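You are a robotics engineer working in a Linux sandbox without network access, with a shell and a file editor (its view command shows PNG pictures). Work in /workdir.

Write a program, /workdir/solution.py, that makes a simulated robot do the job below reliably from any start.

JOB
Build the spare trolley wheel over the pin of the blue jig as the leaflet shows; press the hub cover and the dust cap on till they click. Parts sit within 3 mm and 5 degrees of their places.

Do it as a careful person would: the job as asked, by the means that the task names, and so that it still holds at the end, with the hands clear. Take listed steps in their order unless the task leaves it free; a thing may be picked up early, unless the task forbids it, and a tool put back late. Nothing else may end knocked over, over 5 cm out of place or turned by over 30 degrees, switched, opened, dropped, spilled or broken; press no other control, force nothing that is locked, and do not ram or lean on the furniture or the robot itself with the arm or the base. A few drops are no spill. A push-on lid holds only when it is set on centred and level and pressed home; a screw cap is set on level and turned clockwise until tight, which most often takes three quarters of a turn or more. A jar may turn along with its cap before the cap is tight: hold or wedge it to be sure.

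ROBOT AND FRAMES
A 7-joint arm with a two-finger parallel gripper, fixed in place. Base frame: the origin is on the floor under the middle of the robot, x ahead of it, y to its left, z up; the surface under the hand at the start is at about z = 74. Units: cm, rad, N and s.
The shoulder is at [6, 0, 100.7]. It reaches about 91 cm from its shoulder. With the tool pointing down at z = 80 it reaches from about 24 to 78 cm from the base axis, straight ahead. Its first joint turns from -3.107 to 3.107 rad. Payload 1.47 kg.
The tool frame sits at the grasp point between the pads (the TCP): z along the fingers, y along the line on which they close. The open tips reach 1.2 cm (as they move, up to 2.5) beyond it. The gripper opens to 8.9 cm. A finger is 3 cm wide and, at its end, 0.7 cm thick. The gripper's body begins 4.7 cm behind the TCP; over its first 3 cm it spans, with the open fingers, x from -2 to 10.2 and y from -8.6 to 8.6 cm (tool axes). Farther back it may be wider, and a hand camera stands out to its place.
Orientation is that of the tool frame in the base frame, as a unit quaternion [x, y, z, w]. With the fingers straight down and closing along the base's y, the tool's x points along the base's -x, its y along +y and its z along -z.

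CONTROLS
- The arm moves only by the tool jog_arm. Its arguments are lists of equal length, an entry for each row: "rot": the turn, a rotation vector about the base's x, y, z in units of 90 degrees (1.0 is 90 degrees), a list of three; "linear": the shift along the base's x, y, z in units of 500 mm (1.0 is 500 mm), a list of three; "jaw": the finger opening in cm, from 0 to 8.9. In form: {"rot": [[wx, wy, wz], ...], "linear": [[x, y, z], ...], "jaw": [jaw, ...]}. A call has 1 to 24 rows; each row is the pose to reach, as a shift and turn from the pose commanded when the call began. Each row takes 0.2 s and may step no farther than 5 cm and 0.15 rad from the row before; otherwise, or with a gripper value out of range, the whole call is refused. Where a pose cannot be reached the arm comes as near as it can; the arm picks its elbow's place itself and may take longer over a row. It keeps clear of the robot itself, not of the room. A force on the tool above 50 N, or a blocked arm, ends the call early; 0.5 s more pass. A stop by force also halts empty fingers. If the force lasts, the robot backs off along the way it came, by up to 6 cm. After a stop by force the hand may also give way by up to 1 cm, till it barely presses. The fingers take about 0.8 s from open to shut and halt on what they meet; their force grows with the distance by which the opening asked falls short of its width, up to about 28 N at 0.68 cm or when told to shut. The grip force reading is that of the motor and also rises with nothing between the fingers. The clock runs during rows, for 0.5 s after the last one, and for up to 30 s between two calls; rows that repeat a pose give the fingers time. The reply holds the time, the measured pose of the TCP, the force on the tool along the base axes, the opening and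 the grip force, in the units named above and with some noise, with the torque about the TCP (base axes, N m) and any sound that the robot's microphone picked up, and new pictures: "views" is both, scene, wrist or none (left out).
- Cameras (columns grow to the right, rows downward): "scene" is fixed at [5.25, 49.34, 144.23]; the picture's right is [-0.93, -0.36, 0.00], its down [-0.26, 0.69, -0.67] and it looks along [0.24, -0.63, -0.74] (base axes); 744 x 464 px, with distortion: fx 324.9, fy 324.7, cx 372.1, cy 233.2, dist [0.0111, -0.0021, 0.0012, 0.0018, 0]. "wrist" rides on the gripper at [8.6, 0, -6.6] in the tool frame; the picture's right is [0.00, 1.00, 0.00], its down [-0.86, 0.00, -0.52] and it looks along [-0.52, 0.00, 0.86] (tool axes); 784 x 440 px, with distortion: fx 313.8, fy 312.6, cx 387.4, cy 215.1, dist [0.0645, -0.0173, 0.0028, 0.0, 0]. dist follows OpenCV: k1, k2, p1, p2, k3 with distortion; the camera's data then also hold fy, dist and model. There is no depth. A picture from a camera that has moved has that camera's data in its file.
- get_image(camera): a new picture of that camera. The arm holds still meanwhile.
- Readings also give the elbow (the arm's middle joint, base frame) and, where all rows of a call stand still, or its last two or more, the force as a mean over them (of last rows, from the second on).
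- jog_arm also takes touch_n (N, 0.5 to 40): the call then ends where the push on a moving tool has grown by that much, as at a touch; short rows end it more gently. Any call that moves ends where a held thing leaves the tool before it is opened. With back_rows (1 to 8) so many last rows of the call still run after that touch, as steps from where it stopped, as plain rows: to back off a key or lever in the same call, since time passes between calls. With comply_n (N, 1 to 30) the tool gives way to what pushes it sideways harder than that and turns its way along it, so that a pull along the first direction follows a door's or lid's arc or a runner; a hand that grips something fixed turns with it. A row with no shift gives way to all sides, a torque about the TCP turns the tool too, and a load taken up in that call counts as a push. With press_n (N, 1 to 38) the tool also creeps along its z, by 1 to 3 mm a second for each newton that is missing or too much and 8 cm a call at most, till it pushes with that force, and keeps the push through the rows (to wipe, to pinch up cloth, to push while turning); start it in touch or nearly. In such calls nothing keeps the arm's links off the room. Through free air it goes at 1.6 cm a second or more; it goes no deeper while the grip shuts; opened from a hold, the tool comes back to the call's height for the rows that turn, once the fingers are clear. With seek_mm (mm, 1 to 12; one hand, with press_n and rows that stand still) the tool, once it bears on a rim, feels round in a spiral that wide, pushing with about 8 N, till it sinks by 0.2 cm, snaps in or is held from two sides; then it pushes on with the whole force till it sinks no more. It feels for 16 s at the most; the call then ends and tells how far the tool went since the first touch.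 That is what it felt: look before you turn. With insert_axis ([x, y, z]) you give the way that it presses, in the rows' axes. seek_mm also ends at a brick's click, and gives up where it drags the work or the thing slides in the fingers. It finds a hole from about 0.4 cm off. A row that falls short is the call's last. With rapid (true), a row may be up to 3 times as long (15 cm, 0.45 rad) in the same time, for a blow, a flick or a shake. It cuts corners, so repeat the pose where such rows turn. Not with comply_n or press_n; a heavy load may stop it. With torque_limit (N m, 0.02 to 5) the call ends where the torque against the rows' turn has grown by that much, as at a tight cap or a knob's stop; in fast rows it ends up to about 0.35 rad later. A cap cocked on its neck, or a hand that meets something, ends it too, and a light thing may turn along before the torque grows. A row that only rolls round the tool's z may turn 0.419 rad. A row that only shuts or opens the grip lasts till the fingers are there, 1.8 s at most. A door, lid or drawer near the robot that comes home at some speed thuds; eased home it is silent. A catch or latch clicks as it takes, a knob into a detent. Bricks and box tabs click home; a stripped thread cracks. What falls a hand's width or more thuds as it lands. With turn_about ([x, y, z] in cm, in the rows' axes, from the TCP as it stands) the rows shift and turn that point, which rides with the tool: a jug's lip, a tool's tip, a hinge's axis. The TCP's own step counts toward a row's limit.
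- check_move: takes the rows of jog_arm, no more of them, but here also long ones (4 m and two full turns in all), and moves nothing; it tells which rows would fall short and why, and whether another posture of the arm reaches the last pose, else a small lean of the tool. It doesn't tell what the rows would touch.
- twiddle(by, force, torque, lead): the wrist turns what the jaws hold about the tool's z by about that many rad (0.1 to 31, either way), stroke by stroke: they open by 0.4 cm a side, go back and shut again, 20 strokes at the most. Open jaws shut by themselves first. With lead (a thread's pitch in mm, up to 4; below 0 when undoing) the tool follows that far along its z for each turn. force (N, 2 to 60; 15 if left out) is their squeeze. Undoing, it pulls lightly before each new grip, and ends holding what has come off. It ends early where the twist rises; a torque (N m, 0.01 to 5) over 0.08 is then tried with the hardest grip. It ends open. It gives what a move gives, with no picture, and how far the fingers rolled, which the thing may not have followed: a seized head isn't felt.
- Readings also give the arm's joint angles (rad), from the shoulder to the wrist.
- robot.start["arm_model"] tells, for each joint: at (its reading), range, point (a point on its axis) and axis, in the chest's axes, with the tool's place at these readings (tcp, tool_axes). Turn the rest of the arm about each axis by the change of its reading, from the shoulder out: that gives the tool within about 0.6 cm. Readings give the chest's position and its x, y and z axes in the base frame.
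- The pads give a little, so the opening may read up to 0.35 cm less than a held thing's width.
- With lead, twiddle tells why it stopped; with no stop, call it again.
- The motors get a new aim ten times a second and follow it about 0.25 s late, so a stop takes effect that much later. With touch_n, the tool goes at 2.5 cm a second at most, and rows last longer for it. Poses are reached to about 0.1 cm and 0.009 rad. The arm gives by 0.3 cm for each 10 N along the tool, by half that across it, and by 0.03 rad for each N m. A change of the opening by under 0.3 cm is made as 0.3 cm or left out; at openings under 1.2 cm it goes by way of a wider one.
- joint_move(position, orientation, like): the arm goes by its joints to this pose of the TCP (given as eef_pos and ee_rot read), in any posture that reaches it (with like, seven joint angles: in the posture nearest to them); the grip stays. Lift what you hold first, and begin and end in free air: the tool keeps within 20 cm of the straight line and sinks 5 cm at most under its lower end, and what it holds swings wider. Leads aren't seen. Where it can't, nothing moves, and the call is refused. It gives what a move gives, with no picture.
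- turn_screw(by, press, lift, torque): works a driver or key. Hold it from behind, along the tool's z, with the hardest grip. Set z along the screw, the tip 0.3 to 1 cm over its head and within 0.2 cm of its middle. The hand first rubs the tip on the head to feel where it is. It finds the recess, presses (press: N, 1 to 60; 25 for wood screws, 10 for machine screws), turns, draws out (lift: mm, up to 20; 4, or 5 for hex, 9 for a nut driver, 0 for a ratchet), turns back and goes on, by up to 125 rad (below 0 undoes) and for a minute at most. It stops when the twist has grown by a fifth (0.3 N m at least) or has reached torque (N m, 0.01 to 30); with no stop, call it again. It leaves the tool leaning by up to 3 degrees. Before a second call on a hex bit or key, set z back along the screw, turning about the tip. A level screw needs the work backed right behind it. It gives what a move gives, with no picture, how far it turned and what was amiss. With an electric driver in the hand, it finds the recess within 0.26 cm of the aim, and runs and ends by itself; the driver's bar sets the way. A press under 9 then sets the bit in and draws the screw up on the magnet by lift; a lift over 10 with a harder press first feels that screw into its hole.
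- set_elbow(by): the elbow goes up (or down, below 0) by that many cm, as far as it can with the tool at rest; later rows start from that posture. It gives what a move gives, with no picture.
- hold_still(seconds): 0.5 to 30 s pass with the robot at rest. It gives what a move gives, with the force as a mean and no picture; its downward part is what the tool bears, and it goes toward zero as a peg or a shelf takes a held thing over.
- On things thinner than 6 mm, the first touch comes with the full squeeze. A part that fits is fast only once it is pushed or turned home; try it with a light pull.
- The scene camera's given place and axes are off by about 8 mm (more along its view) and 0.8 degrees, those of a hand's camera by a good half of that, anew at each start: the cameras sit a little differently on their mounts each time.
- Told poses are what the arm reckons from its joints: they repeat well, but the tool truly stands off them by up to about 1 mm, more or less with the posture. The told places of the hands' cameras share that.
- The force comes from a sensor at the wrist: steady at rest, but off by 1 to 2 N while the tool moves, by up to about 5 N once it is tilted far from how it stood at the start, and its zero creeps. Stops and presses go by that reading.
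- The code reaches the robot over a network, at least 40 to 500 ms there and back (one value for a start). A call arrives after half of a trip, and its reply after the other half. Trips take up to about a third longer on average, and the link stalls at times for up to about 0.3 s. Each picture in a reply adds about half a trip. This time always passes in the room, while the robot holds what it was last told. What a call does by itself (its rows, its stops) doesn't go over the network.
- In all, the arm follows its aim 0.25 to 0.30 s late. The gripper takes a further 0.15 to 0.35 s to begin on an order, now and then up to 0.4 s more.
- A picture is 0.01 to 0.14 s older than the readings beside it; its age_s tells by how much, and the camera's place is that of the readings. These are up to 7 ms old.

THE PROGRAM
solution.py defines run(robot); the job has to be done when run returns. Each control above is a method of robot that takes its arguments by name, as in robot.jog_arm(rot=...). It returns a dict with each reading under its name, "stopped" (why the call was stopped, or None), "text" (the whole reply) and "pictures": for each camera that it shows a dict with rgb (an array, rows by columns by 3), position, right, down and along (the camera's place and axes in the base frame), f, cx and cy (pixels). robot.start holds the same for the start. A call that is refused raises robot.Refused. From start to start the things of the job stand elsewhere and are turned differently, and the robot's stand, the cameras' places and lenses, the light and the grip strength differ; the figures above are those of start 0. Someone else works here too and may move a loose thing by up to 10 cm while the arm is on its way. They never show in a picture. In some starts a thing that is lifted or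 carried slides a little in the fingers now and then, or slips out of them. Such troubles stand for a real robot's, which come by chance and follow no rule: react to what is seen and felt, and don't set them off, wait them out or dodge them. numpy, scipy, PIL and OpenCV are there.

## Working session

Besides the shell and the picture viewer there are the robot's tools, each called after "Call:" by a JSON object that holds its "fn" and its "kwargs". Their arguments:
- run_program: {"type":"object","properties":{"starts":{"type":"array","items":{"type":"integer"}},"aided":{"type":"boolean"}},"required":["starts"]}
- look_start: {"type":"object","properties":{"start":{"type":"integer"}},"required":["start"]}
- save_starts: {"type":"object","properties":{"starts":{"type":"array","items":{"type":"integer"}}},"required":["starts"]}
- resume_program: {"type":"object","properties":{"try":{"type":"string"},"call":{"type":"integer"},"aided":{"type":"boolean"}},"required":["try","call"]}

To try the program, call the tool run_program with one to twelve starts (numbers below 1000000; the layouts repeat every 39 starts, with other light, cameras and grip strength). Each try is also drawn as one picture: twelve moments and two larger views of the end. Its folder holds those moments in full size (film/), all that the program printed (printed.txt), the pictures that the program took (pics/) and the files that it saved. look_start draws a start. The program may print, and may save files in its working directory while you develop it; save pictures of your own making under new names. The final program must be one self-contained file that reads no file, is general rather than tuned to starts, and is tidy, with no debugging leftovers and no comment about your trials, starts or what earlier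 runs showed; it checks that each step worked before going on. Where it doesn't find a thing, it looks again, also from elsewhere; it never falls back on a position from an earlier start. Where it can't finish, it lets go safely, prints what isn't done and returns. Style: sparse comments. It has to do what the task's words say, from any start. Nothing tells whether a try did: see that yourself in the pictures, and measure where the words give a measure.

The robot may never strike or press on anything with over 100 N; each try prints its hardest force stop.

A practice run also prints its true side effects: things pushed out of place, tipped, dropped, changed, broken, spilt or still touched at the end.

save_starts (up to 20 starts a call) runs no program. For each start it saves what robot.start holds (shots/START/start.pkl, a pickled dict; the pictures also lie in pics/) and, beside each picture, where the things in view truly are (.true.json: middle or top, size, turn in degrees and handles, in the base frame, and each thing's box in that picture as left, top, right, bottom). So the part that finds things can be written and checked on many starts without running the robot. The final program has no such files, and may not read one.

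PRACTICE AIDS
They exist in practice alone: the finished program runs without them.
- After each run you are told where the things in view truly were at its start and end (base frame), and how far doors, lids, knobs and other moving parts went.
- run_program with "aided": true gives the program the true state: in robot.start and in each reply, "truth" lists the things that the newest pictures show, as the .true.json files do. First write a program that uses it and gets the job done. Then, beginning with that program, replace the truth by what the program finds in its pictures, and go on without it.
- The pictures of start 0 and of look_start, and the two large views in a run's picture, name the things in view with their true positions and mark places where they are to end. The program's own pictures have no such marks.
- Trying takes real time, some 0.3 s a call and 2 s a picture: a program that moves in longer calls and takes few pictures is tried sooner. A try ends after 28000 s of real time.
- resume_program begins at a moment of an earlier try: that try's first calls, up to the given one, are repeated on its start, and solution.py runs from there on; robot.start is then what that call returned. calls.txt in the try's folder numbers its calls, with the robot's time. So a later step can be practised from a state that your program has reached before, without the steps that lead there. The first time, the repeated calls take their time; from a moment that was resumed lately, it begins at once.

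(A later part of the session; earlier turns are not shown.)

Call:
{"fn": "run_program", "kwargs": {"starts": [142,143,146,147,148,149], "aided": true}}

```text
start 142: the program ran to its end; ended at 142 s after 60 calls; force stops 0; side effects: none; picture: runs/022_start142/film.png
truly, at the start (base frame, cm): axle sleeve middle [68.7, -5.3, 77.7], turned -70.0 degrees; ball bearing middle [51.0, 6.8, 74.5], turned -81.0 degrees; spacer tube middle [44.7, 2.8, 75.3], turned 171.0 degrees; hub dish middle [57.6, 27.2, 75.5], turned 42.0 degrees; wheel tyre middle [39.0, 23.9, 75.2], turned 18.0 degrees; ball bearing middle [56.8, -14.1, 74.5], turned -60.0 degrees; hub cover middle [55.6, -4.7, 75.3], turned 173.0 degrees; dust cap middle [40.9, 10.5, 74.6], turned 53.0 degrees; retaining ring middle [48.0, 43.3, 74.6], turned 90.0 degrees; retaining ring middle [55.2, 43.0, 74.6], turned 90.0 degrees; retaining ring middle [47.5, 50.5, 74.6], turned 90.0 degrees; retaining ring middle [54.8, 50.3, 74.6], turned 90.0 degrees; thumb nut middle [62.2, 43.2, 74.8], turned 90.0 degrees
truly, at the end (base frame, cm): axle sleeve middle [72.8, -3.4, 75.2], turned -69.0 degrees; ball bearing middle [51.0, 6.8, 74.5], turned -81.0 degrees; spacer tube middle [44.7, 2.8, 75.3], turned 171.0 degrees; hub dish middle [57.6, 27.2, 75.5], turned 42.0 degrees; wheel tyre middle [39.0, 23.9, 75.2], turned 18.0 degrees; ball bearing middle [56.8, -14.1, 74.5], turned -60.0 degrees; hub cover middle [55.6, -4.7, 75.3], turned 173.0 degrees; dust cap middle [40.9, 10.5, 74.6], turned 53.0 degrees; peg block middle [68.8, -5.3, 75.3], turned -70.0 degrees; wheel leaflet middle [86.2, 14.7, 87.3], turned -93.0 degrees; flat brown box left lid wing middle [56.0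, -29.9, 74.1], turned to 0.0 degrees (shut 90.0, open 0.0); cable carton middle [44.5, -20.8, 74.8], turned -93.0 degrees; box leaflet middle [82.9, -41.0, 87.3], turned -90.0 degrees; flat brown box left back ear middle [47.0, -28.8, 74.1], turned to 0.0 degrees (shut 90.0, open 0.0)
truly, parts that move: flat brown box left back ear turns from 90 (shut) to 0 (open) degrees: 0 at the start, 0 to 0 on the way, 0 at the end; flat brown box left side turns from 90 (shut) to 0 (open) degrees: 0 at the start, 0 to 0 on the way, 0 at the end; flat brown box left lid wing turns from 90 (shut) to 0 (open) degrees: 0 at the start, 0 to 0 on the way, 0 at the end; flat brown box lid turns from 90 (shut) to 0 (open) degrees: -0 at the start, -0 to -0 on the way, -0 at the end; flat brown box lid flap turns from 90 (shut) to 0 (open) degrees: 0 at the start, 0 to 0 on the way, 0 at the end; flat brown box back wall turns from 90 (shut) to 0 (open) degrees: -0 at the start, -0 to -0 on the way, -0 at the end
Not done: the sleeve was not found; the sleeve is not fitted; the bearing is not fitted; the spacer is not fitted

start 143: the program ran to its end; ended at 303 s after 161 calls; force stops 0; side effects: none; picture: runs/022_start143/film.png
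truly, at the start (base frame, cm): axle sleeve middle [59.0, -3.1, 77.7], turned -97.0 degrees; ball bearing middle [68.9, 15.3, 74.5], turned -1.0 degrees; spacer tube middle [63.1, 12.3, 75.3], turned -137.0 degrees; hub dish middle [59.2, 30.3, 75.5], turned -86.0 degrees; wheel tyre middle [36.3, 25.0, 75.2], turned -142.0 degrees; ball bearing middle [76.6, 35.5, 74.5], turned -20.0 degrees; hub cover middle [46.6, 7.1, 75.3], turned -97.0 degrees; dust cap middle [59.9, -14.4, 74.6], turned -9.0 degrees; peg block middle [59.0, -3.1, 75.3], turned -97.0 degrees; cable carton middle [44.5, -20.8, 74.8], turned -93.0 degrees; ink carton middle [31.0, -20.6, 74.9], turned -86.0 degrees; flat brown box left side middle [37.8, -28.8, 74.1], turned to 0.0 degrees (shut 90.0, open 0.0)
truly, at the end (base frame, cm): axle sleeve middle [55.5, 11.0, 77.7], turned -90.0 degrees; ball bearing middle [55.6, 11.0, 75.7], turned -48.0 degrees; spacer tube middle [55.5, 11.0, 77.5], turned -136.0 degrees; hub dish middle [59.2, 30.3, 75.5], turned -86.0 degrees; wheel tyre middle [36.3, 25.0, 75.2], turned -142.0 degrees; ball bearing middle [76.6, 35.5, 74.5], turned -20.0 degrees; hub cover middle [46.6, 7.1, 75.3], turned -97.0 degrees; dust cap middle [59.9, -14.4, 74.6], turned -9.0 degrees; peg block middle [59.0, -3.1, 75.3], turned -97.0 degrees; wheel leaflet middle [85.1, 10.3, 87.3], turned -89.0 degrees; retaining ring middle [55.2, 43.0, 74.6], turned 90.0 degrees; thumb nut middle [62.2, 43.2, 74.8], turned 90.0 degrees; retaining ring middle [48.0, 43.3, 74.6], turned 90.0 degrees; cable carton middle [44.5, -20.8, 74.8], turned -93.0 degrees; thumb nut middle [69.0, 42.8, 74.8], turned 90.0 degrees
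truly, parts that move: flat brown box left side turns from 90 (shut) to 0 (open) degrees: 0 at the start, 0 to 0 on the way, 0 at the end; flat brown box left back ear turns from 90 (shut) to 0 (open) degrees: 0 at the start, 0 to 0 on the way, 0 at the end; flat brown box left lid wing turns from 90 (shut) to 0 (open) degrees: 0 at the start, 0 to 0 on the way, 0 at the end; flat brown box left front ear turns from 90 (shut) to 0 (open) degrees: -0 at the start, -0 to -0 on the way, -0 at the end; flat brown box lid turns from 90 (shut) to 0 (open) degrees: -0 at the start, -0 to -0 on the way, -0 at the end
The wheel is built.

start 146: the program ran to its end; ended at 342 s after 179 calls; force stops 0; side effects: none; picture: runs/022_start146/film.png
truly, at the start (base frame, cm): axle sleeve middle [63.0, 10.3, 77.7], turned -76.0 degrees; ball bearing middle [42.0, 26.6, 74.5], turned -2.0 degrees; spacer tube middle [61.2, 4.5, 75.3], turned -118.0 degrees; hub dish middle [63.5, 28.7, 75.5], turned -99.0 degrees; wheel tyre middle [52.8, 44.0, 75.2], turned -106.0 degrees; ball bearing middle [49.0, 28.5, 74.5], turned -87.0 degrees; hub cover middle [42.6, 11.6, 75.3], turned 8.0 degrees; dust cap middle [57.6, -2.0, 74.6], turned -114.0 degrees; cable carton middle [44.5, -5.8, 74.8], turned -93.0 degrees; peg block middle [63.0, 10.3, 75.3], turned -76.0 degrees; ink carton middle [31.0, -5.6, 74.9], turned -86.0 degrees; flat brown box left side middle [37.8, -13.8, 74.1], turned to 0.0 degrees (shut 90.0, open 0.0); flat brown box left back ear middle [47.0, -13.8, 74.1], turned to 0.0 degrees (shut 90.0, open 0.0); flat brown box left front ear middle [28.6, -13.8, 74.1], turned to -0.0 degrees (shut 90.0, open 0.0)
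truly, at the end (base frame, cm): axle sleeve middle [55.5, 26.0, 77.7], turned -54.0 degrees; ball bearing middle [42.0, 26.6, 74.5], turned -2.0 degrees; spacer tube middle [55.5, 26.1, 77.5], turned 13.0 degrees; hub dish middle [63.5, 28.7, 75.5], turned -99.0 degrees; wheel tyre middle [52.8, 44.0, 75.2], turned -106.0 degrees; ball bearing middle [55.4, 26.1, 75.7], turned -43.0 degrees; hub cover middle [42.6, 11.6, 75.3], turned 8.0 degrees; dust cap middle [57.6, -2.0, 74.6], turned -114.0 degrees; peg block middle [63.0, 10.2, 75.3], turned -76.0 degrees; wheel leaflet middle [86.5, 31.5, 87.3], turned -90.0 degrees; retaining ring middle [55.2, 58.0, 74.6], turned 90.0 degrees; thumb nut middle [62.2, 58.2, 74.8], turned 90.0 degrees; retaining ring middle [48.0, 58.3, 74.6], turned 90.0 degrees; cable carton middle [44.5, -5.8, 74.8], turned -93.0 degrees; thumb nut middle [69.0, 57.8, 74.8], turned 90.0 degrees
truly, parts that move: flat brown box left side turns from 90 (shut) to 0 (open) degrees: 0 at the start, 0 to 0 on the way, 0 at the end; flat brown box left back ear turns from 90 (shut) to 0 (open) degrees: 0 at the start, 0 to 0 on the way, 0 at the end; flat brown box left front ear turns from 90 (shut) to 0 (open) degrees: -0 at the start, -0 to -0 on the way, -0 at the end; flat brown box left lid wing turns from 90 (shut) to 0 (open) degrees: 0 at the start, 0 to 0 on the way, 0 at the end; flat brown box lid flap turns from 90 (shut) to 0 (open) degrees: 0 at the start, 0 to 0 on the way, 0 at the end; flat brown box lid turns from 90 (shut) to 0 (open) degrees: -0 at the start, -0 to -0 on the way, -0 at the end
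The wheel is built.

start 147: the program ran to its end; ended at 452 s after 227 calls; force stops 0; side effects: pressed on long bench with the arm or base; picture: runs/022_start147/film.png
truly, at the start (base frame, cm): axle sleeve middle [75.9, 2.1, 77.7], turned -91.0 degrees; ball bearing middle [66.8, 21.4, 74.5], turned -3.0 degrees; spacer tube middle [76.0, 20.6, 75.3], turned -5.0 degrees; hub dish middle [74.6, 31.9, 75.5], turned -94.0 degrees; wheel tyre middle [52.8, 24.4, 75.2], turned -17.0 degrees; ball bearing middle [67.7, 1.3, 74.5], turned -72.0 degrees; hub cover middle [51.9, 0.2, 75.3], turned -24.0 degrees; dust cap middle [63.5, -13.9, 74.6], turned 65.0 degrees; ink carton middle [36.0, -20.6, 74.9], turned -86.0 degrees; cable carton middle [49.5, -20.8, 74.8], turned -93.0 degrees; flat brown box left side middle [42.8, -28.8, 74.1], turned to 0.0 degrees (shut 90.0, open 0.0); flat brown box left front ear middle [33.6, -28.8, 74.1], turned to -0.0 degrees (shut 90.0, open 0.0); flat brown box left back ear middle [52.0, -28.8, 74.1], turned to 0.0 degrees (shut 90.0, open 0.0)
truly, at the end (base frame, cm): axle sleeve middle [60.5, 11.1, 77.8], turned -102.0 degrees; ball bearing middle [60.5, 11.1, 75.7], turned 18.0 degrees; spacer tube middle [60.5, 11.1, 77.5], turned 168.0 degrees; hub dish middle [74.6, 31.9, 75.5], turned -94.0 degrees; wheel tyre middle [52.8, 24.4, 75.2], turned -17.0 degrees; ball bearing middle [67.7, 1.3, 74.5], turned -72.0 degrees; hub cover middle [51.9, 0.2, 75.3], turned -24.0 degrees; dust cap middle [63.5, -13.9, 74.6], turned 65.0 degrees; peg block middle [75.9, 2.1, 75.3], turned -91.0 degrees; wheel leaflet middle [91.7, 9.5, 87.3], turned -91.0 degrees; retaining ring middle [60.2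, 43.0, 74.6], turned 90.0 degrees; thumb nut middle [67.2, 43.2, 74.8], turned 90.0 degrees; retaining ring middle [53.0, 43.3, 74.6], turned 90.0 degrees; cable carton middle [49.5, -20.8, 74.8], turned -93.0 degrees; thumb nut middle [74.0, 42.8, 74.8], turned 90.0 degrees
truly, parts that move: flat brown box left side turns from 90 (shut) to 0 (open) degrees: 0 at the start, 0 to 0 on the way, 0 at the end; flat brown box left front ear turns from 90 (shut) to 0 (open) degrees: -0 at the start, -0 to -0 on the way, -0 at the end; flat brown box left back ear turns from 90 (shut) to 0 (open) degrees: 0 at the start, 0 to 0 on the way, 0 at the end; flat brown box left lid wing turns from 90 (shut) to 0 (open) degrees: 0 at the start, 0 to 0 on the way, 0 at the end; flat brown box lid flap turns from 90 (shut) to 0 (open) degrees: 0 at the start, 0 to 0 on the way, 0 at the end
The wheel is built.

start 148: the program ran to its end; ended at 705 s after 309 calls; force stops 1, the hardest at 50 N; side effects: pressed on long bench with the arm or base; picture: runs/022_start148/film.png
truly, at the start (base frame, cm): axle sleeve middle [66.3, -6.9, 77.7], turned -117.0 degrees; ball bearing middle [67.6, 7.8, 74.5], turned 165.0 degrees; spacer tube middle [51.6, 11.4, 75.3], turned 142.0 degrees; hub dish middle [67.4, 21.6, 75.5], turned -109.0 degrees; wheel tyre middle [52.5, 23.5, 75.2], turned -90.0 degrees; ball bearing middle [37.7, 6.6, 74.5], turned -171.0 degrees; hub cover middle [47.1, -7.3, 75.3], turned -80.0 degrees; dust cap middle [47.3, 5.0, 74.6], turned 169.0 degrees; peg block middle [66.3, -6.9, 75.3], turned -117.0 degrees; retaining ring middle [48.0, 38.3, 74.6], turned 90.0 degrees; cable carton middle [44.5, -25.8, 74.8],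 turned -93.0 degrees; retaining ring middle [55.2, 38.0, 74.6], turned 90.0 degrees; ink carton middle [31.0, -25.6, 74.9], turned -86.0 degrees; thumb nut middle [62.2, 38.2, 74.8], turned 90.0 degrees; wheel leaflet middle [86.7, 11.5, 87.3], turned -91.0 degrees
truly, at the end (base frame, cm): axle sleeve middle [55.5, 6.0, 77.7], turned 128.0 degrees; ball bearing middle [55.5, 6.0, 75.8], turned -173.0 degrees; spacer tube middle [76.6, 9.3, 74.9], turned -1.0 degrees; hub dish middle [67.4, 21.6, 75.5], turned -109.0 degrees; wheel tyre middle [52.5, 23.5, 75.2], turned -90.0 degrees; ball bearing middle [37.7, 6.6, 74.5], turned -171.0 degrees; hub cover middle [47.1, -7.3, 75.3], turned -80.0 degrees; dust cap middle [47.3, 5.0, 74.6], turned 169.0 degrees; wheel leaflet middle [87.4, 11.6, 87.3], turned -90.0 degrees; peg block middle [66.3, -7.0, 75.3], turned -117.0 degrees; thumb nut middle [69.0, 37.8, 74.8], turned 90.0 degrees; thumb nut middle [62.2, 38.2, 74.8], turned 90.0 degrees; retaining ring middle [55.2, 38.0, 74.6], turned 90.0 degrees; steel ball middle [69.5, 45.3, 75.9], turned 90.0 degrees
truly, parts that move: flat brown box left back ear turns from 90 (shut) to 0 (open) degrees: 0 at the start, 0 to 0 on the way, 0 at the end; flat brown box left lid wing turns from 90 (shut) to 0 (open) degrees: 0 at the start, 0 to 0 on the way, 0 at the end; flat brown box left side turns from 90 (shut) to 0 (open) degrees: 0 at the start, 0 to 0 on the way, 0 at the end; flat brown box left front ear turns from 90 (shut) to 0 (open) degrees: -0 at the start, -0 to -0 on the way, -0 at the end; flat brown box lid flap turns from 90 (shut) to 0 (open) degrees: 0 at the start, 0 to 0 on the way, 0 at the end; flat brown box lid turns from 90 (shut)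 to 0 (open) degrees: -0 at the start, -0 to -0 on the way, -0 at the end; flat brown box back wall turns from 90 (shut) to 0 (open) degrees: -0 at the start, -0 to -0 on the way, -0 at the end
Not done: the spacer could not be put on the pin; the spacer is not fitted

start 149: the program ran to its end; ended at 278 s after 137 calls; force stops 0; side effects: none; picture: runs/022_start149/film.png
truly, at the start (base frame, cm): axle sleeve middle [70.2, 8.0, 77.7], turned -66.0 degrees; ball bearing middle [69.1, -3.0, 74.5], turned -63.0 degrees; spacer tube middle [58.0, -11.7, 75.3], turned -174.0 degrees; hub dish middle [65.7, 24.7, 75.5], turned 146.0 degrees; wheel tyre middle [49.1, 37.2, 75.2], turned 12.0 degrees; ball bearing middle [50.9, -2.8, 74.5], turned -161.0 degrees; hub cover middle [39.0, 12.7, 75.3], turned -92.0 degrees; dust cap middle [62.2, 10.0, 74.6], turned 166.0 degrees; retaining ring middle [48.0, 53.3, 74.6], turned 90.0 degrees
truly, at the end (base frame, cm): axle sleeve middle [55.5, 21.0, 77.7], turned -58.0 degrees; ball bearing middle [69.1, -3.0, 74.5], turned -63.0 degrees; spacer tube middle [55.6, 21.0, 77.5], turned 178.0 degrees; hub dish middle [65.7, 24.7, 75.5], turned 146.0 degrees; wheel tyre middle [49.1, 37.2, 75.2], turned 12.0 degrees; ball bearing middle [55.5, 21.0, 75.7], turned -135.0 degrees; hub cover middle [39.0, 12.7, 75.3], turned -92.0 degrees; dust cap middle [62.2, 10.0, 74.6], turned 166.0 degrees; peg block middle [70.1, 8.0, 75.3], turned -66.0 degrees; wheel leaflet middle [86.8, 17.7, 87.3], turned -89.0 degrees; retaining ring middle [55.2, 53.0, 74.6], turned 90.0 degrees; thumb nut middle [62.2, 53.2, 74.8], turned 90.0 degrees; retaining ring middle [48.0, 53.3, 74.6], turned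 90.0 degrees; cable carton middle [44.5, -10.8, 74.8], turned -93.0 degrees; thumb nut middle [69.0, 52.8, 74.8], turned 90.0 degrees
truly, parts that move: flat brown box left back ear turns from 90 (shut) to 0 (open) degrees: 0 at the start, 0 to 0 on the way, 0 at the end; flat brown box left lid wing turns from 90 (shut) to 0 (open) degrees: 0 at the start, 0 to 0 on the way, 0 at the end; flat brown box left side turns from 90 (shut) to 0 (open) degrees: 0 at the start, 0 to 0 on the way, 0 at the end; flat brown box lid flap turns from 90 (shut) to 0 (open) degrees: 0 at the start, 0 to 0 on the way, 0 at the end; flat brown box lid turns from 90 (shut) to 0 (open) degrees: -0 at the start, -0 to -0 on the way, -0 at the end; flat brown box left front ear turns from 90 (shut) to 0 (open) degrees: -0 at the start, -0 to -0 on the way, -0 at the end; flat brown box back wall turns from 90 (shut) to 0 (open) degrees: -0 at the start, -0 to -0 on the way, -0 at the end
The wheel is built.
```

```bash
cd /workdir && ls && cat build.sh && cat src/c_arm.py && cat src/d_job.py
```

```text
__pycache__
ba0.py
build.sh
cal0.npy
devlib.py
e1.py
e10.py
e11.py
e12.py
e13.py
e14.py
e2.py
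e3.py
e4.py
e5.py
e6.py
e7.py
e8.py
e9.py
ev.py
ev2.py
jigs.py
kin.py
layouts.pkl
lg.sh
pfit.py
pics
pr.py
prof.py
runs
shots
sm.py
sol_v1.py
sol_v2.py
sol_v3.py
solution.py
src
src_v2
start0
t.py
tmp
tr.py
vis0.py
x1.py
x2.py
x3.py
x4.py
x5.py
#!/bin/bash
# usage: build.sh [final | extra.py]
cd /workdir
if [ "$1" = final ]; then cat src/[a-x]_*.py | grep -v '#DEV$' > solution.py
else cat src/[a-y]_*.py $1 > solution.py; fi
python -m py_compile solution.py


SHOULDER = np.array([6.0, 0.0, 100.7])
OPEN = 8.9


def bearing_of(point):
    return float(np.arctan2(point[1] - SHOULDER[1], point[0] - SHOULDER[0]))


def attitude(yaw, lean=0.0):
    """Tool axes with the camera ahead along yaw and the fingers leaning that way from straight down."""
    return turn([0, 0, yaw]) @ turn([0, -lean, 0]) @ np.diag([1.0, -1.0, -1.0])


def spare_reach(place, axes):
    way = place - 24.67 * axes[:, 2] - SHOULDER
    along = way @ axes[:, 2]
    return 64.9 - np.hypot(along, np.linalg.norm(way - along * axes[:, 2]) - 7.6)


class Arm:
    """Keeps track of the commanded pose, so that moves can be given in the base frame."""

    def __init__(self, robot):
        self.robot, self.jaw, self.clicks, self.swung = robot, OPEN, 0, False
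        self.note(robot.start)
        self.place, self.axes = self.told
        picture = robot.start['pictures']['wrist']
        camera = np.array([picture['right'], picture['down'], picture['along']]).T
        self.mount = self.axes.T @ camera, self.axes.T @ (picture['position'] - self.place)
        self.correction = np.zeros(6)

    def note(self, reply):
        self.reply = reply
        self.told = np.array(reply['eef_pos'], float), Rotation.from_quat(reply['ee_rot']).as_matrix()
        self.force = np.array(reply.get('mean force') or reply['wrist_force'], float)
        self.width = reply['width']
        self.clicks += any(sound in reply['text'].partition('heard')[2] for sound in ('snap', 'click'))
        log('   ', CALLS[0], reply['time'], self.told[0], 'F', self.force, 'w', self.width, *extra(reply))  #DEV

    @property
    def twisted(self):
        """Whether the elbow has gone to the side or the wrist has flipped over."""
        joints = self.reply['joint angles']
        return abs(joints[2]) > 1.2 or abs(joints[4]) > 2.0 or joints[5] < 0

    def swing(self, place, axes):
        """Goes by the joints into the posture with the elbow up."""
        self.note(self.robot.joint_move(position=place.tolist(), orientation=Rotation.from_matrix(axes).as_quat().tolist(),
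                                        like=[bearing_of(place), 0, 0, 1.8, 0, 1.3, 0]))
        self.place, self.axes, self.swung = place, axes, True

    def rows(self, poses, **options):
        """Runs up to 24 rows. Tells whether all of them were run."""
        spins = [Rotation.from_matrix(axes @ self.axes.T).as_rotvec() for _, axes in poses]
        self.note(self.robot.jog_arm(rot=[(spin / (np.pi / 2)).tolist() for spin in spins], jaw=[float(self.jaw)] * len(poses),
                                     linear=[((place - self.place) / 50).tolist() for place, _ in poses], **options))
        done = not self.reply['stopped'] and 'out of reach' not in self.reply['text']
        self.place, self.axes = poses[-1] if done else self.told
        return done

    def go(self, place, axes=None, step=3.0, **options):
        """Moves in a straight line, step cm a row. Tells whether it got there."""
        axes = self.axes if axes is None else axes
        spin = Rotation.from_matrix(axes @ self.axes.T).as_rotvec()
        count = int(max(np.linalg.norm(place - self.place) / step, np.linalg.norm(spin) / 0.12)) + 1
        poses = [(self.place + k * (place - self.place), turn(k * spin) @ self.axes) for k in np.arange(1, count + 1) / count]
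        return all(self.rows(poses[i:i + 24], **options) for i in range(0, count, 24))

    def grip(self, jaw):
        self.jaw = np.clip(jaw, 0, OPEN)
        self.rows([(self.place, self.axes)])

    def rest(self):
        self.note(self.robot.hold_still(seconds=0.5))
        return self.force

    def look(self):
        reply = self.robot.get_image(camera='wrist')
        keep(reply, self)  #DEV
        return View(reply['pictures']['wrist'], self.mount, self.correction, self.width)


PIN_TIP = TABLE + HEIGHT['jig']
# The leaflet's order: each part with its seat above the jig's plate.
STEPS = [('sleeve', 0), ('bearing', 0), ('spacer', 1.0), ('dish', 0), ('tyre', 0.7), ('cover', 2.03), ('bearing', 3.61), ('cap', 3.65)]
CLICKS = ('cover', 'cap')
# Width between the pads, height of the fingers' lowest corner, rise of their end allowed at the part, shift sideways.
GRIP = {'sleeve': (1.2, 2.6, 0.9, 0), 'bearing': (3.2, 0.17, 0.1, 0), 'spacer': (1.8, 0.6, 0.6, 0), 'dish': (4.0, 1.2, 0.6, 0),
        'tyre': (1.75, 1.35, 0.1, 5.28), 'cover': (4.4, 1.72, 0.1, 0), 'cap': (5.07, 0.2, 0.2, 0)}
# For pressing a part home: the opening, the height of the face that the finger tips bear on, and the most force.
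PRESS = {'bearing': (1.7, 1.0, 38), 'dish': (2.4, 3.0, 30), 'tyre': (OPEN, 2.46, 30), 'cover': (5.2, 1.58, 42), 'cap': (2.4, 1.32, 42)}
# Views of the jig for the camera's calibration: the tool's turn, and its place from the jig in its own axes.
CALIBRATION = [(0, (0, 0, -24)), (0, (-7, 0, -11)), (-1.3, (0, 0, -11)), (0, (-2, 10, -11)), (0, (-2, -10, -11)),
               (1.3, (0, 0, -11)), (0, (4, 0, -11))]


class Stuck(Exception):
    pass


def clearance(place, axes, opening, points):
    """Least distance from the hand to these points."""
    q, half, tip = (points - place) @ axes, opening / 2, tip_reach(opening)
    q[:, 1] = abs(q[:, 1])
    boxes = [((-1.5, half, -5), (1.5, half + 0.7, tip)), ((-1.5, half, -5), (1.5, half + 1.3, tip - 1.9)),
             ((-1.7, 0, -5), (1.7, half + 2.9, tip - 4.3)), ((-1.7, 0, -5), (1.7, half + 4.5, tip - 5.6)),
             ((-2, 0, -20), (10.2, 8.6, -4.7)), ((-4.5, 0, -30), (4.5, 4.5, -7.7))]
    return min(np.linalg.norm(q - np.clip(q, low, high), axis=1).min() for low, high in boxes)


def grip_place(part, axes, side):
    width, low, rise, shift = GRIP[part.kind]
    if part.lying:
        end = part.middle + unit(axes[:, 0] * [1, 1, 0]) * (HEIGHT[part.kind] / 2 - 0.4)
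        return end + UP * (0.17 - RADIUS[part.kind]) - axes @ [1.5, 0, tip_reach(width)]
    slope = abs(axes[2, 0])
    inset = min(1.5, rise / (slope + 1e-6))
    return part.base + part.axis * (low + inset * slope) - axes @ [inset - 1.5, side * shift, tip_reach(width)]


def grip_choices(part, liked_spin, needed_lean):
    """Ways to hold the tool to a part, each with a cost."""
    bearing = bearing_of(part.middle)
    if part.lying:
        # Leaning back here lets the hand stand the tube up without getting down to the table.
        for way in (part.axis, -part.axis):
            spin = np.angle((way[0] + 1j * way[1]) * np.exp(-1j * bearing))
            for lean in (-0.45, -0.35, -0.25, -0.15):
                yield 0.1 * abs(spin) + lean, attitude(bearing + np.clip(spin, -2.9, 2.9), lean), 1
        return
    for spin in np.arange(-8, 9) * 0.2:
        for lean in np.arange(0, 0.81, 0.05):
            for side in (1, -1) if GRIP[part.kind][3] else (1,):
                yield lean + 2 * max(0, needed_lean - lean) + 0.1 * abs(spin - liked_spin), attitude(bearing + spin, lean), side


class Job:
    def __init__(self, robot):
        self.arm = Arm(robot)
        self.stack, self.loose, self.tops, self.undone = [], [], [], []
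        self.held, self.tries = None, 0

    @property
    def pin(self):
        return self.stack[0].base

    @property
    def outward(self):
        return unit((self.pin - SHOULDER) * [1, 1, 0])

    @property
    def guard(self):
        """Once things are not where they were, the empty hand moves so that a touch stops it."""
        return {'touch_n': 10} if self.tries else {}

    def travel(self, place, axes, above=PIN_TIP + 6, **options):
        """Up, across and down."""
        arm = self.arm
        level = max(above, min(arm.place[2], place[2]))
        way = [(np.r_[arm.place[:2], max(level, arm.place[2])], arm.axes), (np.r_[place[:2], max(level, place[2])], axes), (place, axes)]
        return all(arm.go(p, a, **options) for p, a in way if np.linalg.norm(p - arm.place) + np.linalg.norm(a - arm.axes) > 1e-3)

    def rise(self, height=PIN_TIP + 5):
        for _ in range(3):
            if self.arm.place[2] < height - 0.1:
                self.arm.go(np.r_[self.arm.place[:2], height], step=1.5)

    def overview(self, bearing, distance=57):
        place = np.array([SHOULDER[0] + distance * np.cos(bearing), distance * np.sin(bearing), TABLE + 31])
        if self.arm.swung:
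            self.travel(place, attitude(bearing, 0.5))
        if self.arm.twisted or not self.arm.swung:
            self.arm.swing(place, attitude(bearing, 0.5))
        return self.arm.look()

    def find_jig(self):
        arm = self.arm
        for bearing in (0.3, -0.25, 0.8, -0.8, 0.05, 1.3, -1.3):
            jig = TopView(self.overview(bearing)).spots('jig')[0]
            log('jig', show(jig))  #DEV
            if jig.match < 0.3:
                continue
            views = [self.overview(bearing_of(jig.base))]
            for spin, offset in CALIBRATION:
                axes = attitude(bearing_of(jig.base) + spin)
                arm.go(jig.base + axes @ offset, axes)
                views.append(arm.look())
            correction, jig = calibrate(views, jig)
            log('cal', correction * [1, 1, 1, 100, 100, 100], show(jig))  #DEV
            if jig.match > 0.7:
                arm.correction, self.stack = correction, [jig]
                return
        raise Stuck('the blue jig was not found')

    def spots(self, top, kind):
        found = top.spots(kind) + (top.lying_spots(kind) if self.tries and kind in TUBES else [])
        return [spot for spot in found if spot.match > 0.2 and 3 < flat_distance(spot.middle, self.pin) < 45
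                and flat_distance(spot.middle, SHOULDER) < 90]

    def survey(self, kinds, looks):
        """Lists where loose parts of these kinds seem to lie."""
        self.tops = [TopView(self.overview(bearing_of(self.pin) + spin, distance)) for spin, distance in looks]
        found = [spot for top in self.tops for kind in kinds for spot in self.spots(top, kind)]
        self.loose = [part for part in self.loose if part.kind not in kinds]
        for part in sorted(found, key=lambda part: -part.match):
            if all(flat_distance(part.middle, other.middle) > (3 if other.kind == part.kind else 2) for other in self.loose):
                self.loose.append(part)
        log('loose', *[f'{p.kind} {p.base[:2].round()} {p.match:.2f};' for p in self.loose])  #DEV

    def neighbours(self, part):
        return [other for other in self.loose if other.match > 0.4 and flat_distance(other.middle, part.middle) > 2]

    def plan_grip(self, part):
        """The way to hold the tool that is in reach, keeps clear of the other things and leans least."""
        points = np.vstack([body.outline(part.base + UP * 9)[0] for body in self.stack + self.neighbours(part)])
        # Leaning adds reach, and lifts the camera off the leaflet behind the jig.
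        lean = max((flat_distance(part.base, SHOULDER) - 66) / 30, min(((part.base - self.pin) @ self.outward - 13) / 20, 0.35))
        options = []
        for cost, axes, side in grip_choices(part, (0, 0, 0.9, 0.9, -0.9, -0.9)[self.tries % 6], lean):
            place = grip_place(part, axes, side)
            cost += max(0, 1.5 - spare_reach(place, axes))
            cost += max(0, 1.2 - clearance(place, axes, GRIP[part.kind][0] + 1.6, points))
            options.append((cost, axes, side))
        return min(options, key=lambda option: option[0])[1:]

    def close_look(self, guess):
        """Looks for the part from just above where it should be."""
        too_far = max(0, (guess.middle - self.pin) @ self.outward - 20)
        upright = Body(guess.kind, np.r_[guess.middle[:2], guess.base[2]] - too_far * self.outward)
        axes, side = self.plan_grip(upright)
        self.arm.jaw = OPEN
        self.travel(grip_place(upright, axes, side) + UP * 10, axes, **self.guard)
        view, found = self.arm.look(), []
        for spot in self.spots(TopView(view), guess.kind):
            part = locate(view, spot, 0.4, self.stack)
            if self.tries and guess.kind not in TUBES:
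                askew = locate_askew(view, spot, self.stack)
                part = askew if askew.match > max(part.match + 0.15, 0.4) else part
            log('close', round(spot.match, 2), show(part))  #DEV
            doubt = max(0, 1 - spot.match - part.match)
            if part.match > 0.25 and doubt < 0.28:
                found.append((flat_distance(part.middle, guess.middle) + 40 * doubt, part))
        return min(found, key=lambda option: option[0])[1] if found else None

    def seek(self, kind):
        for looks in ((), ((-0.3, 57), (0.3, 57)), ((0, 42), (-0.55, 50), (0.55, 50)), ((-0.15, 64), (0.15, 64))):
            if looks:
                self.survey([kind], looks)
            guesses = [part for part in self.loose if part.kind == kind and (self.tries or part.match > 0.3)]
            for guess in sorted(guesses, key=lambda part: -part.match)[:3]:
                self.loose.remove(guess)
                part = self.close_look(guess)
                if part:
                    return part
            self.tries += 1
        raise Stuck(f'the {kind} was not found')

    def pick(self, part):
        """Grips the part and lifts it. Tells whether it came along."""
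        arm, (width, low, _, shift) = self.arm, GRIP[part.kind]
        axes, side = self.plan_grip(part)
        hover = UP * (HEIGHT[part.kind] - low + 1.5 + RADIUS[part.kind] * np.sin(part.tilt))
        arm.jaw = width + 1.6
        if not self.travel(grip_place(part, axes, side) + hover, axes, **self.guard):
            return False
        part = locate(arm.look(), part, 0.5, self.stack, lean=0.05 if part.tilt > 0.01 else 1e-4)
        log('hover', show(part), 'lean %.2f' % np.arcsin(axes[2, 0]), truth(arm, part.kind, part))  #DEV
        place = grip_place(part, axes, side)
        if part.match < 0.22 or not arm.go(place + hover):
            return False
        arm.go(place, step=0.4, touch_n=6)
        if arm.place[2] - place[2] > (0.25 if part.lying else 0.5):
            return False
        arm.grip(0)
        if abs(arm.width - width) > 0.4:
            return False
        # The pads centre the part and set it square to their closing line.
        held = part.moved(arm.told[1].T, -arm.told[1].T @ arm.told[0])
        axis = unit(held.axis * [1, 0, 1]) * (np.sign(held.axis[0]) if part.lying else 1)
        self.held = Body(part.kind, held.middle * [1, 0, 1] + [0, side * shift, 0] - axis * HEIGHT[part.kind] / 2, axis)
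        arm.go(arm.place + UP * 2, step=0.7)
        return self.holds()

    def holds(self):
        return self.held is not None and abs(self.arm.width - GRIP[self.held.kind][0]) < 0.5

    def carried(self):
        return self.held.moved(self.arm.told[1], self.arm.told[0])

    def let_go(self):
        self.held = None
        self.arm.grip(self.arm.width + 1.2)
        self.rise()
        if self.arm.twisted:
            self.overview(bearing_of(self.pin))

    def pose_for(self, point, spin=0.0):
        """The tool pose that stands the held part upright on point."""
        held = self.held
        axes = attitude(bearing_of(self.pin) + spin, np.arctan2(held.axis[0], -held.axis[2]))
        axes = turn(np.cross(axes @ held.axis, UP)) @ axes
        return point - axes @ held.base, axes

    def sight(self):
        """Holds the part upright beside the pin and measures how it sits in the fingers."""
        back = self.outward * (min(RADIUS[self.held.kind], 4) + 1)
        place, axes = self.pose_for(np.r_[self.pin[:2], PIN_TIP + 2] - back)
        if not (self.travel(place, axes, place[2]) and self.holds()):
            return False
        view = self.arm.look()
        guess = self.held.moved(view.tool_axes, view.tool)
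        seen = locate_held(view, guess)
        log('sight', show(guess), '|', show(seen), seen.middle, truth(self.arm, seen.kind, seen))  #DEV
        self.held = seen.moved(view.tool_axes.T, -view.tool_axes.T @ view.tool)
        return seen.match > 0.25 or seen.kind in TUBES or self.tries > 2

    def work_down(self, pose, level_now, seat, limit, twist, click=False):
        """Pushes down step by step; against resistance the hand circles, and turns by twist for each step."""
        arm, clicks = self.arm, self.arm.clicks
        zero = arm.rest()[2]
        arm.go(*pose(seat - 0.3, 0), step=0.25, touch_n=3)
        aim = lowest = level_now()
        spin = force = idle = 0
        wanted = limit if click else 8
        for count in range(70):
            if arm.clicks > clicks if click else level_now() < seat + 0.15 and force > 3:
                return True
            stuck = level_now() > lowest - 0.06
            idle = idle + 1 if stuck and force > 0.8 * limit else 0
            wanted = min(limit, wanted + 2.5 * (stuck and force > wanted - 4))
            lowest = min(lowest, level_now())
            if idle > 6 or lowest < seat - 0.9:
                return False
            drop = np.clip((wanted - force) / 25, -0.3, 0.35)
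            turning = twist * (force > 4) * (1 if count % 28 < 14 else -1)
            radius = 0.05 * idle + 0.07 * (force > 4)
            poses = []
            for k in (0.2, 0.4, 0.6, 0.8, 1, 1, 1) if radius else (0.5, 1, 1, 1):
                place, axes = pose(aim - k * drop, spin + k * turning)
                phase = 2.5 * np.pi * k + count
                poses.append((place - 0.015 * force * self.outward + radius * (k < 1) * np.array([np.cos(phase), np.sin(phase), 0]), axes))
            arm.rows(poses)
            aim, spin, force = aim - drop, spin + turning, arm.force[2] - zero
            if arm.reply['stopped']:
                aim = level_now()
        return False

    def insert(self, seat):
        """Brings the held part down over the pin and lets it go there. Tells whether that worked."""
        arm = self.arm
        level_now = lambda: self.carried().base[2] - PLATE
        pose = lambda level, spin=0: self.pose_for(np.r_[aim, PLATE + level], spin)
        clear, threaded = PIN_TIP - PLATE + 2, HEIGHT['sleeve'] + 0.3
        for offset in (0, 0, 0.25, -0.25):
            if not self.sight():
                return False
            aim = target = (self.pin + offset * self.outward)[:2]
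            arm.go(*pose(clear))
            if arm.go(*pose(threaded), step=0.3, touch_n=3.5):
                for _ in range(3):
                    miss = target - self.carried().base[:2]
                    if np.linalg.norm(miss) > 0.035:
                        aim = aim + 0.7 * miss
                        arm.go(*pose(threaded))
                arm.go(*pose(seat - 0.3), step=0.12, touch_n=3.5)
            log('lowered to', round(level_now(), 2))  #DEV
            if not self.holds():
                return False
            if level_now() < threaded - 0.05:
                if self.held.kind in TUBES and level_now() > seat + 0.1:
                    self.work_down(pose, level_now, seat, 10, 0.08)
                    log('worked to', round(level_now(), 2))  #DEV
                self.let_go()
                return True
            arm.go(*pose(clear), step=1)
        return False

    def free_spot(self, part):
        """The nearest bare place on the table that takes the part clear of the wheel."""
        radius, options = RADIUS[part.kind], []
        for top in self.tops:
            points, room = top.points[::7, ::7], top.room(part)[::7, ::7] - radius
            distance = lambda point: np.linalg.norm(points - point[:2], axis=-1)
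            for other in self.neighbours(part) + [Body('tyre', self.pin)]:
                room = np.minimum(room, distance(other.base) - RADIUS[other.kind] - radius)
            cost = distance(part.base) + 20 * np.maximum(3 - room, 0) + 5 * np.maximum(abs(distance(SHOULDER) - 52) - 12, 0)
            cost += 5 * np.maximum(distance(self.pin) - 22, 0)
            best = np.unravel_index(cost.argmin(), cost.shape)
            options.append((cost[best], *points[best]))
        log('spot', np.array(min(options)))  #DEV
        return np.r_[min(options)[1:], TABLE]

    def put_down(self, spot):
        arm = self.arm
        place = arm.place + spot - self.carried().base
        self.travel(place + UP * 5, arm.axes, place[2] + 5)
        arm.go(place - UP * 0.5, step=0.4, touch_n=3)
        self.let_go()

    def make_room(self, kinds, radius):
        """Moves aside the loose parts that lie within radius of the pin."""
        crowds = lambda part, gap: flat_distance(part.base, self.pin) < radius + RADIUS[part.kind] + gap
        for _ in range(6):
            self.survey(kinds, ((0.2, 57), (-0.2, 57)))
            near = [self.close_look(part) for part in self.loose if part.kind in kinds and crowds(part, 1.2)]
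            near = [part for part in near if part and crowds(part, 0.8)]
            if not near:
                return
            log('NOTE room', near[0].kind)  #DEV
            spot = self.free_spot(near[0])
            if self.pick(near[0]):
                self.put_down(spot)
            else:
                self.let_go()

    def inspect(self, kind, seat, spin=0.0):
        """The part as it sits on the pin."""
        self.arm.jaw = OPEN
        self.travel(self.pin + UP * 13, attitude(bearing_of(self.pin) + spin), 0)
        view = self.arm.look()
        guess = Body(kind, np.r_[self.pin[:2], PLATE + seat])
        starts = [guess] + search(view, guess, np.arange(-0.3, 6 - seat, 0.06)[:, None] * UP, self.stack)
        part = best_of(refine([view], start, (0.05, 0.05, 0.3), 0.05, self.stack) for start in starts)
        log('inspect', show(part), 'level', round(part.base[2] - PLATE, 2), truth(self.arm, kind, part))  #DEV
        return part

    def press(self, part, seat):
        """Presses the part on with both finger tips. Tells whether it was felt or heard to go home."""
        arm = self.arm
        jaw, face, limit = PRESS[part.kind]
        twist = 0.1 * (part.kind not in CLICKS)
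        above = PLATE + face + tip_reach(jaw)
        pose = lambda level, spin: (np.r_[self.pin[:2], above + level], attitude(bearing_of(self.pin) + spin - 5 * twist))
        level_now = lambda: arm.told[0][2] - above
        arm.jaw = jaw
        arm.go(*pose(level_now(), 0))
        arm.go(*pose(part.base[2] - PLATE + 0.8 + RADIUS[part.kind] * np.sin(part.tilt), 0), step=0.5, touch_n=5)
        done = self.work_down(pose, level_now, seat, limit, twist, part.kind in CLICKS)
        log('pressed', done, round(level_now(), 2), arm.force)  #DEV
        self.rise()
        return done

    def fetch(self, kind, seat):
        """Gets a part of that kind onto the pin."""
        while self.tries < 10:
            log('STEP', kind, self.tries); checkpoint(self)  #DEV
            part = self.seek(kind)
            if self.pick(part) and self.insert(seat):
                return
            self.tries += 1
            self.loose = [other for other in self.loose if other.kind != kind]
            if self.holds():
                self.loose.append(Body(kind, self.free_spot(part)))
                self.put_down(self.loose[-1].base)
            elif self.held:
                self.loose.append(Body(kind, np.r_[self.carried().middle[:2], TABLE]))
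                log('NOTE SLIP', self.carried().base)  #DEV
                self.let_go()
                if flat_distance(self.loose[-1].base, self.pin) < 2 and self.inspect(kind, seat).match > 0.45:
                    return
            else:
                self.let_go()
        raise Stuck(f'the {kind} could not be put on the pin')

    def settle(self, kind, seat):
        """Sees that the part on the pin is down on its seat, and helps it there."""
        pressed = False
        for spin in (0, 0, 0.7, -0.7, 0.3):
            part = self.inspect(kind, seat, spin)
            seen, gap = part.match > 0.25, part.base[2] - PLATE - seat
            down = seen and part.tilt < 0.15 and -0.4 < gap < (0.4 if pressed or kind in CLICKS else 0.22)
            if (down or not seen) if pressed else (down and kind not in CLICKS):
                return
            if kind in PRESS and part.tilt < 0.2:
                pressed = self.press(part, seat)
            elif seen:
                log('NOTE regrip')  #DEV
                if not (self.pick(part) and self.insert(seat)):
                    if self.held:
                        raise Stuck(f'the {kind} could not be set straight')
                    self.let_go()
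        if not down:
            raise Stuck(f'the {kind} is not down on its seat')
        self.undone.append(f'the {kind} was not heard to click')

    def build(self):
        self.find_jig()
        self.survey(list(GRIP), ((0.25, 57), (-0.25, 57)))
        for kind, seat in STEPS:
            self.tries = 0
            if kind == 'dish':
                self.make_room(['tyre', 'cover', 'bearing', 'cap'], RADIUS['dish'])
            if kind == 'tyre':
                self.make_room(['cover', 'bearing', 'cap'], RADIUS['tyre'])
            self.fetch(kind, seat)
            self.settle(kind, seat)
            self.stack.append(Body(kind, np.r_[self.pin[:2], PLATE + seat]))

    def withdraw(self):
        if self.holds():
            self.rise()
            self.put_down(self.free_spot(self.carried()))
        self.let_go()
        self.rise(TABLE + 25)


def run(robot):
    robot = Counted(robot)  #DEV
    job = Job(robot)
    for action in (job.build, job.withdraw):
        try:
            action()
        except (Stuck, robot.Refused) as trouble:
            job.undone.append(str(trouble))
    job.undone += [f'the {kind} is not fitted' for kind, _ in STEPS[max(len(job.stack) - 1, 0):]]
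    print('Not done: ' + '; '.join(job.undone) if job.undone else 'The wheel is built.')
```

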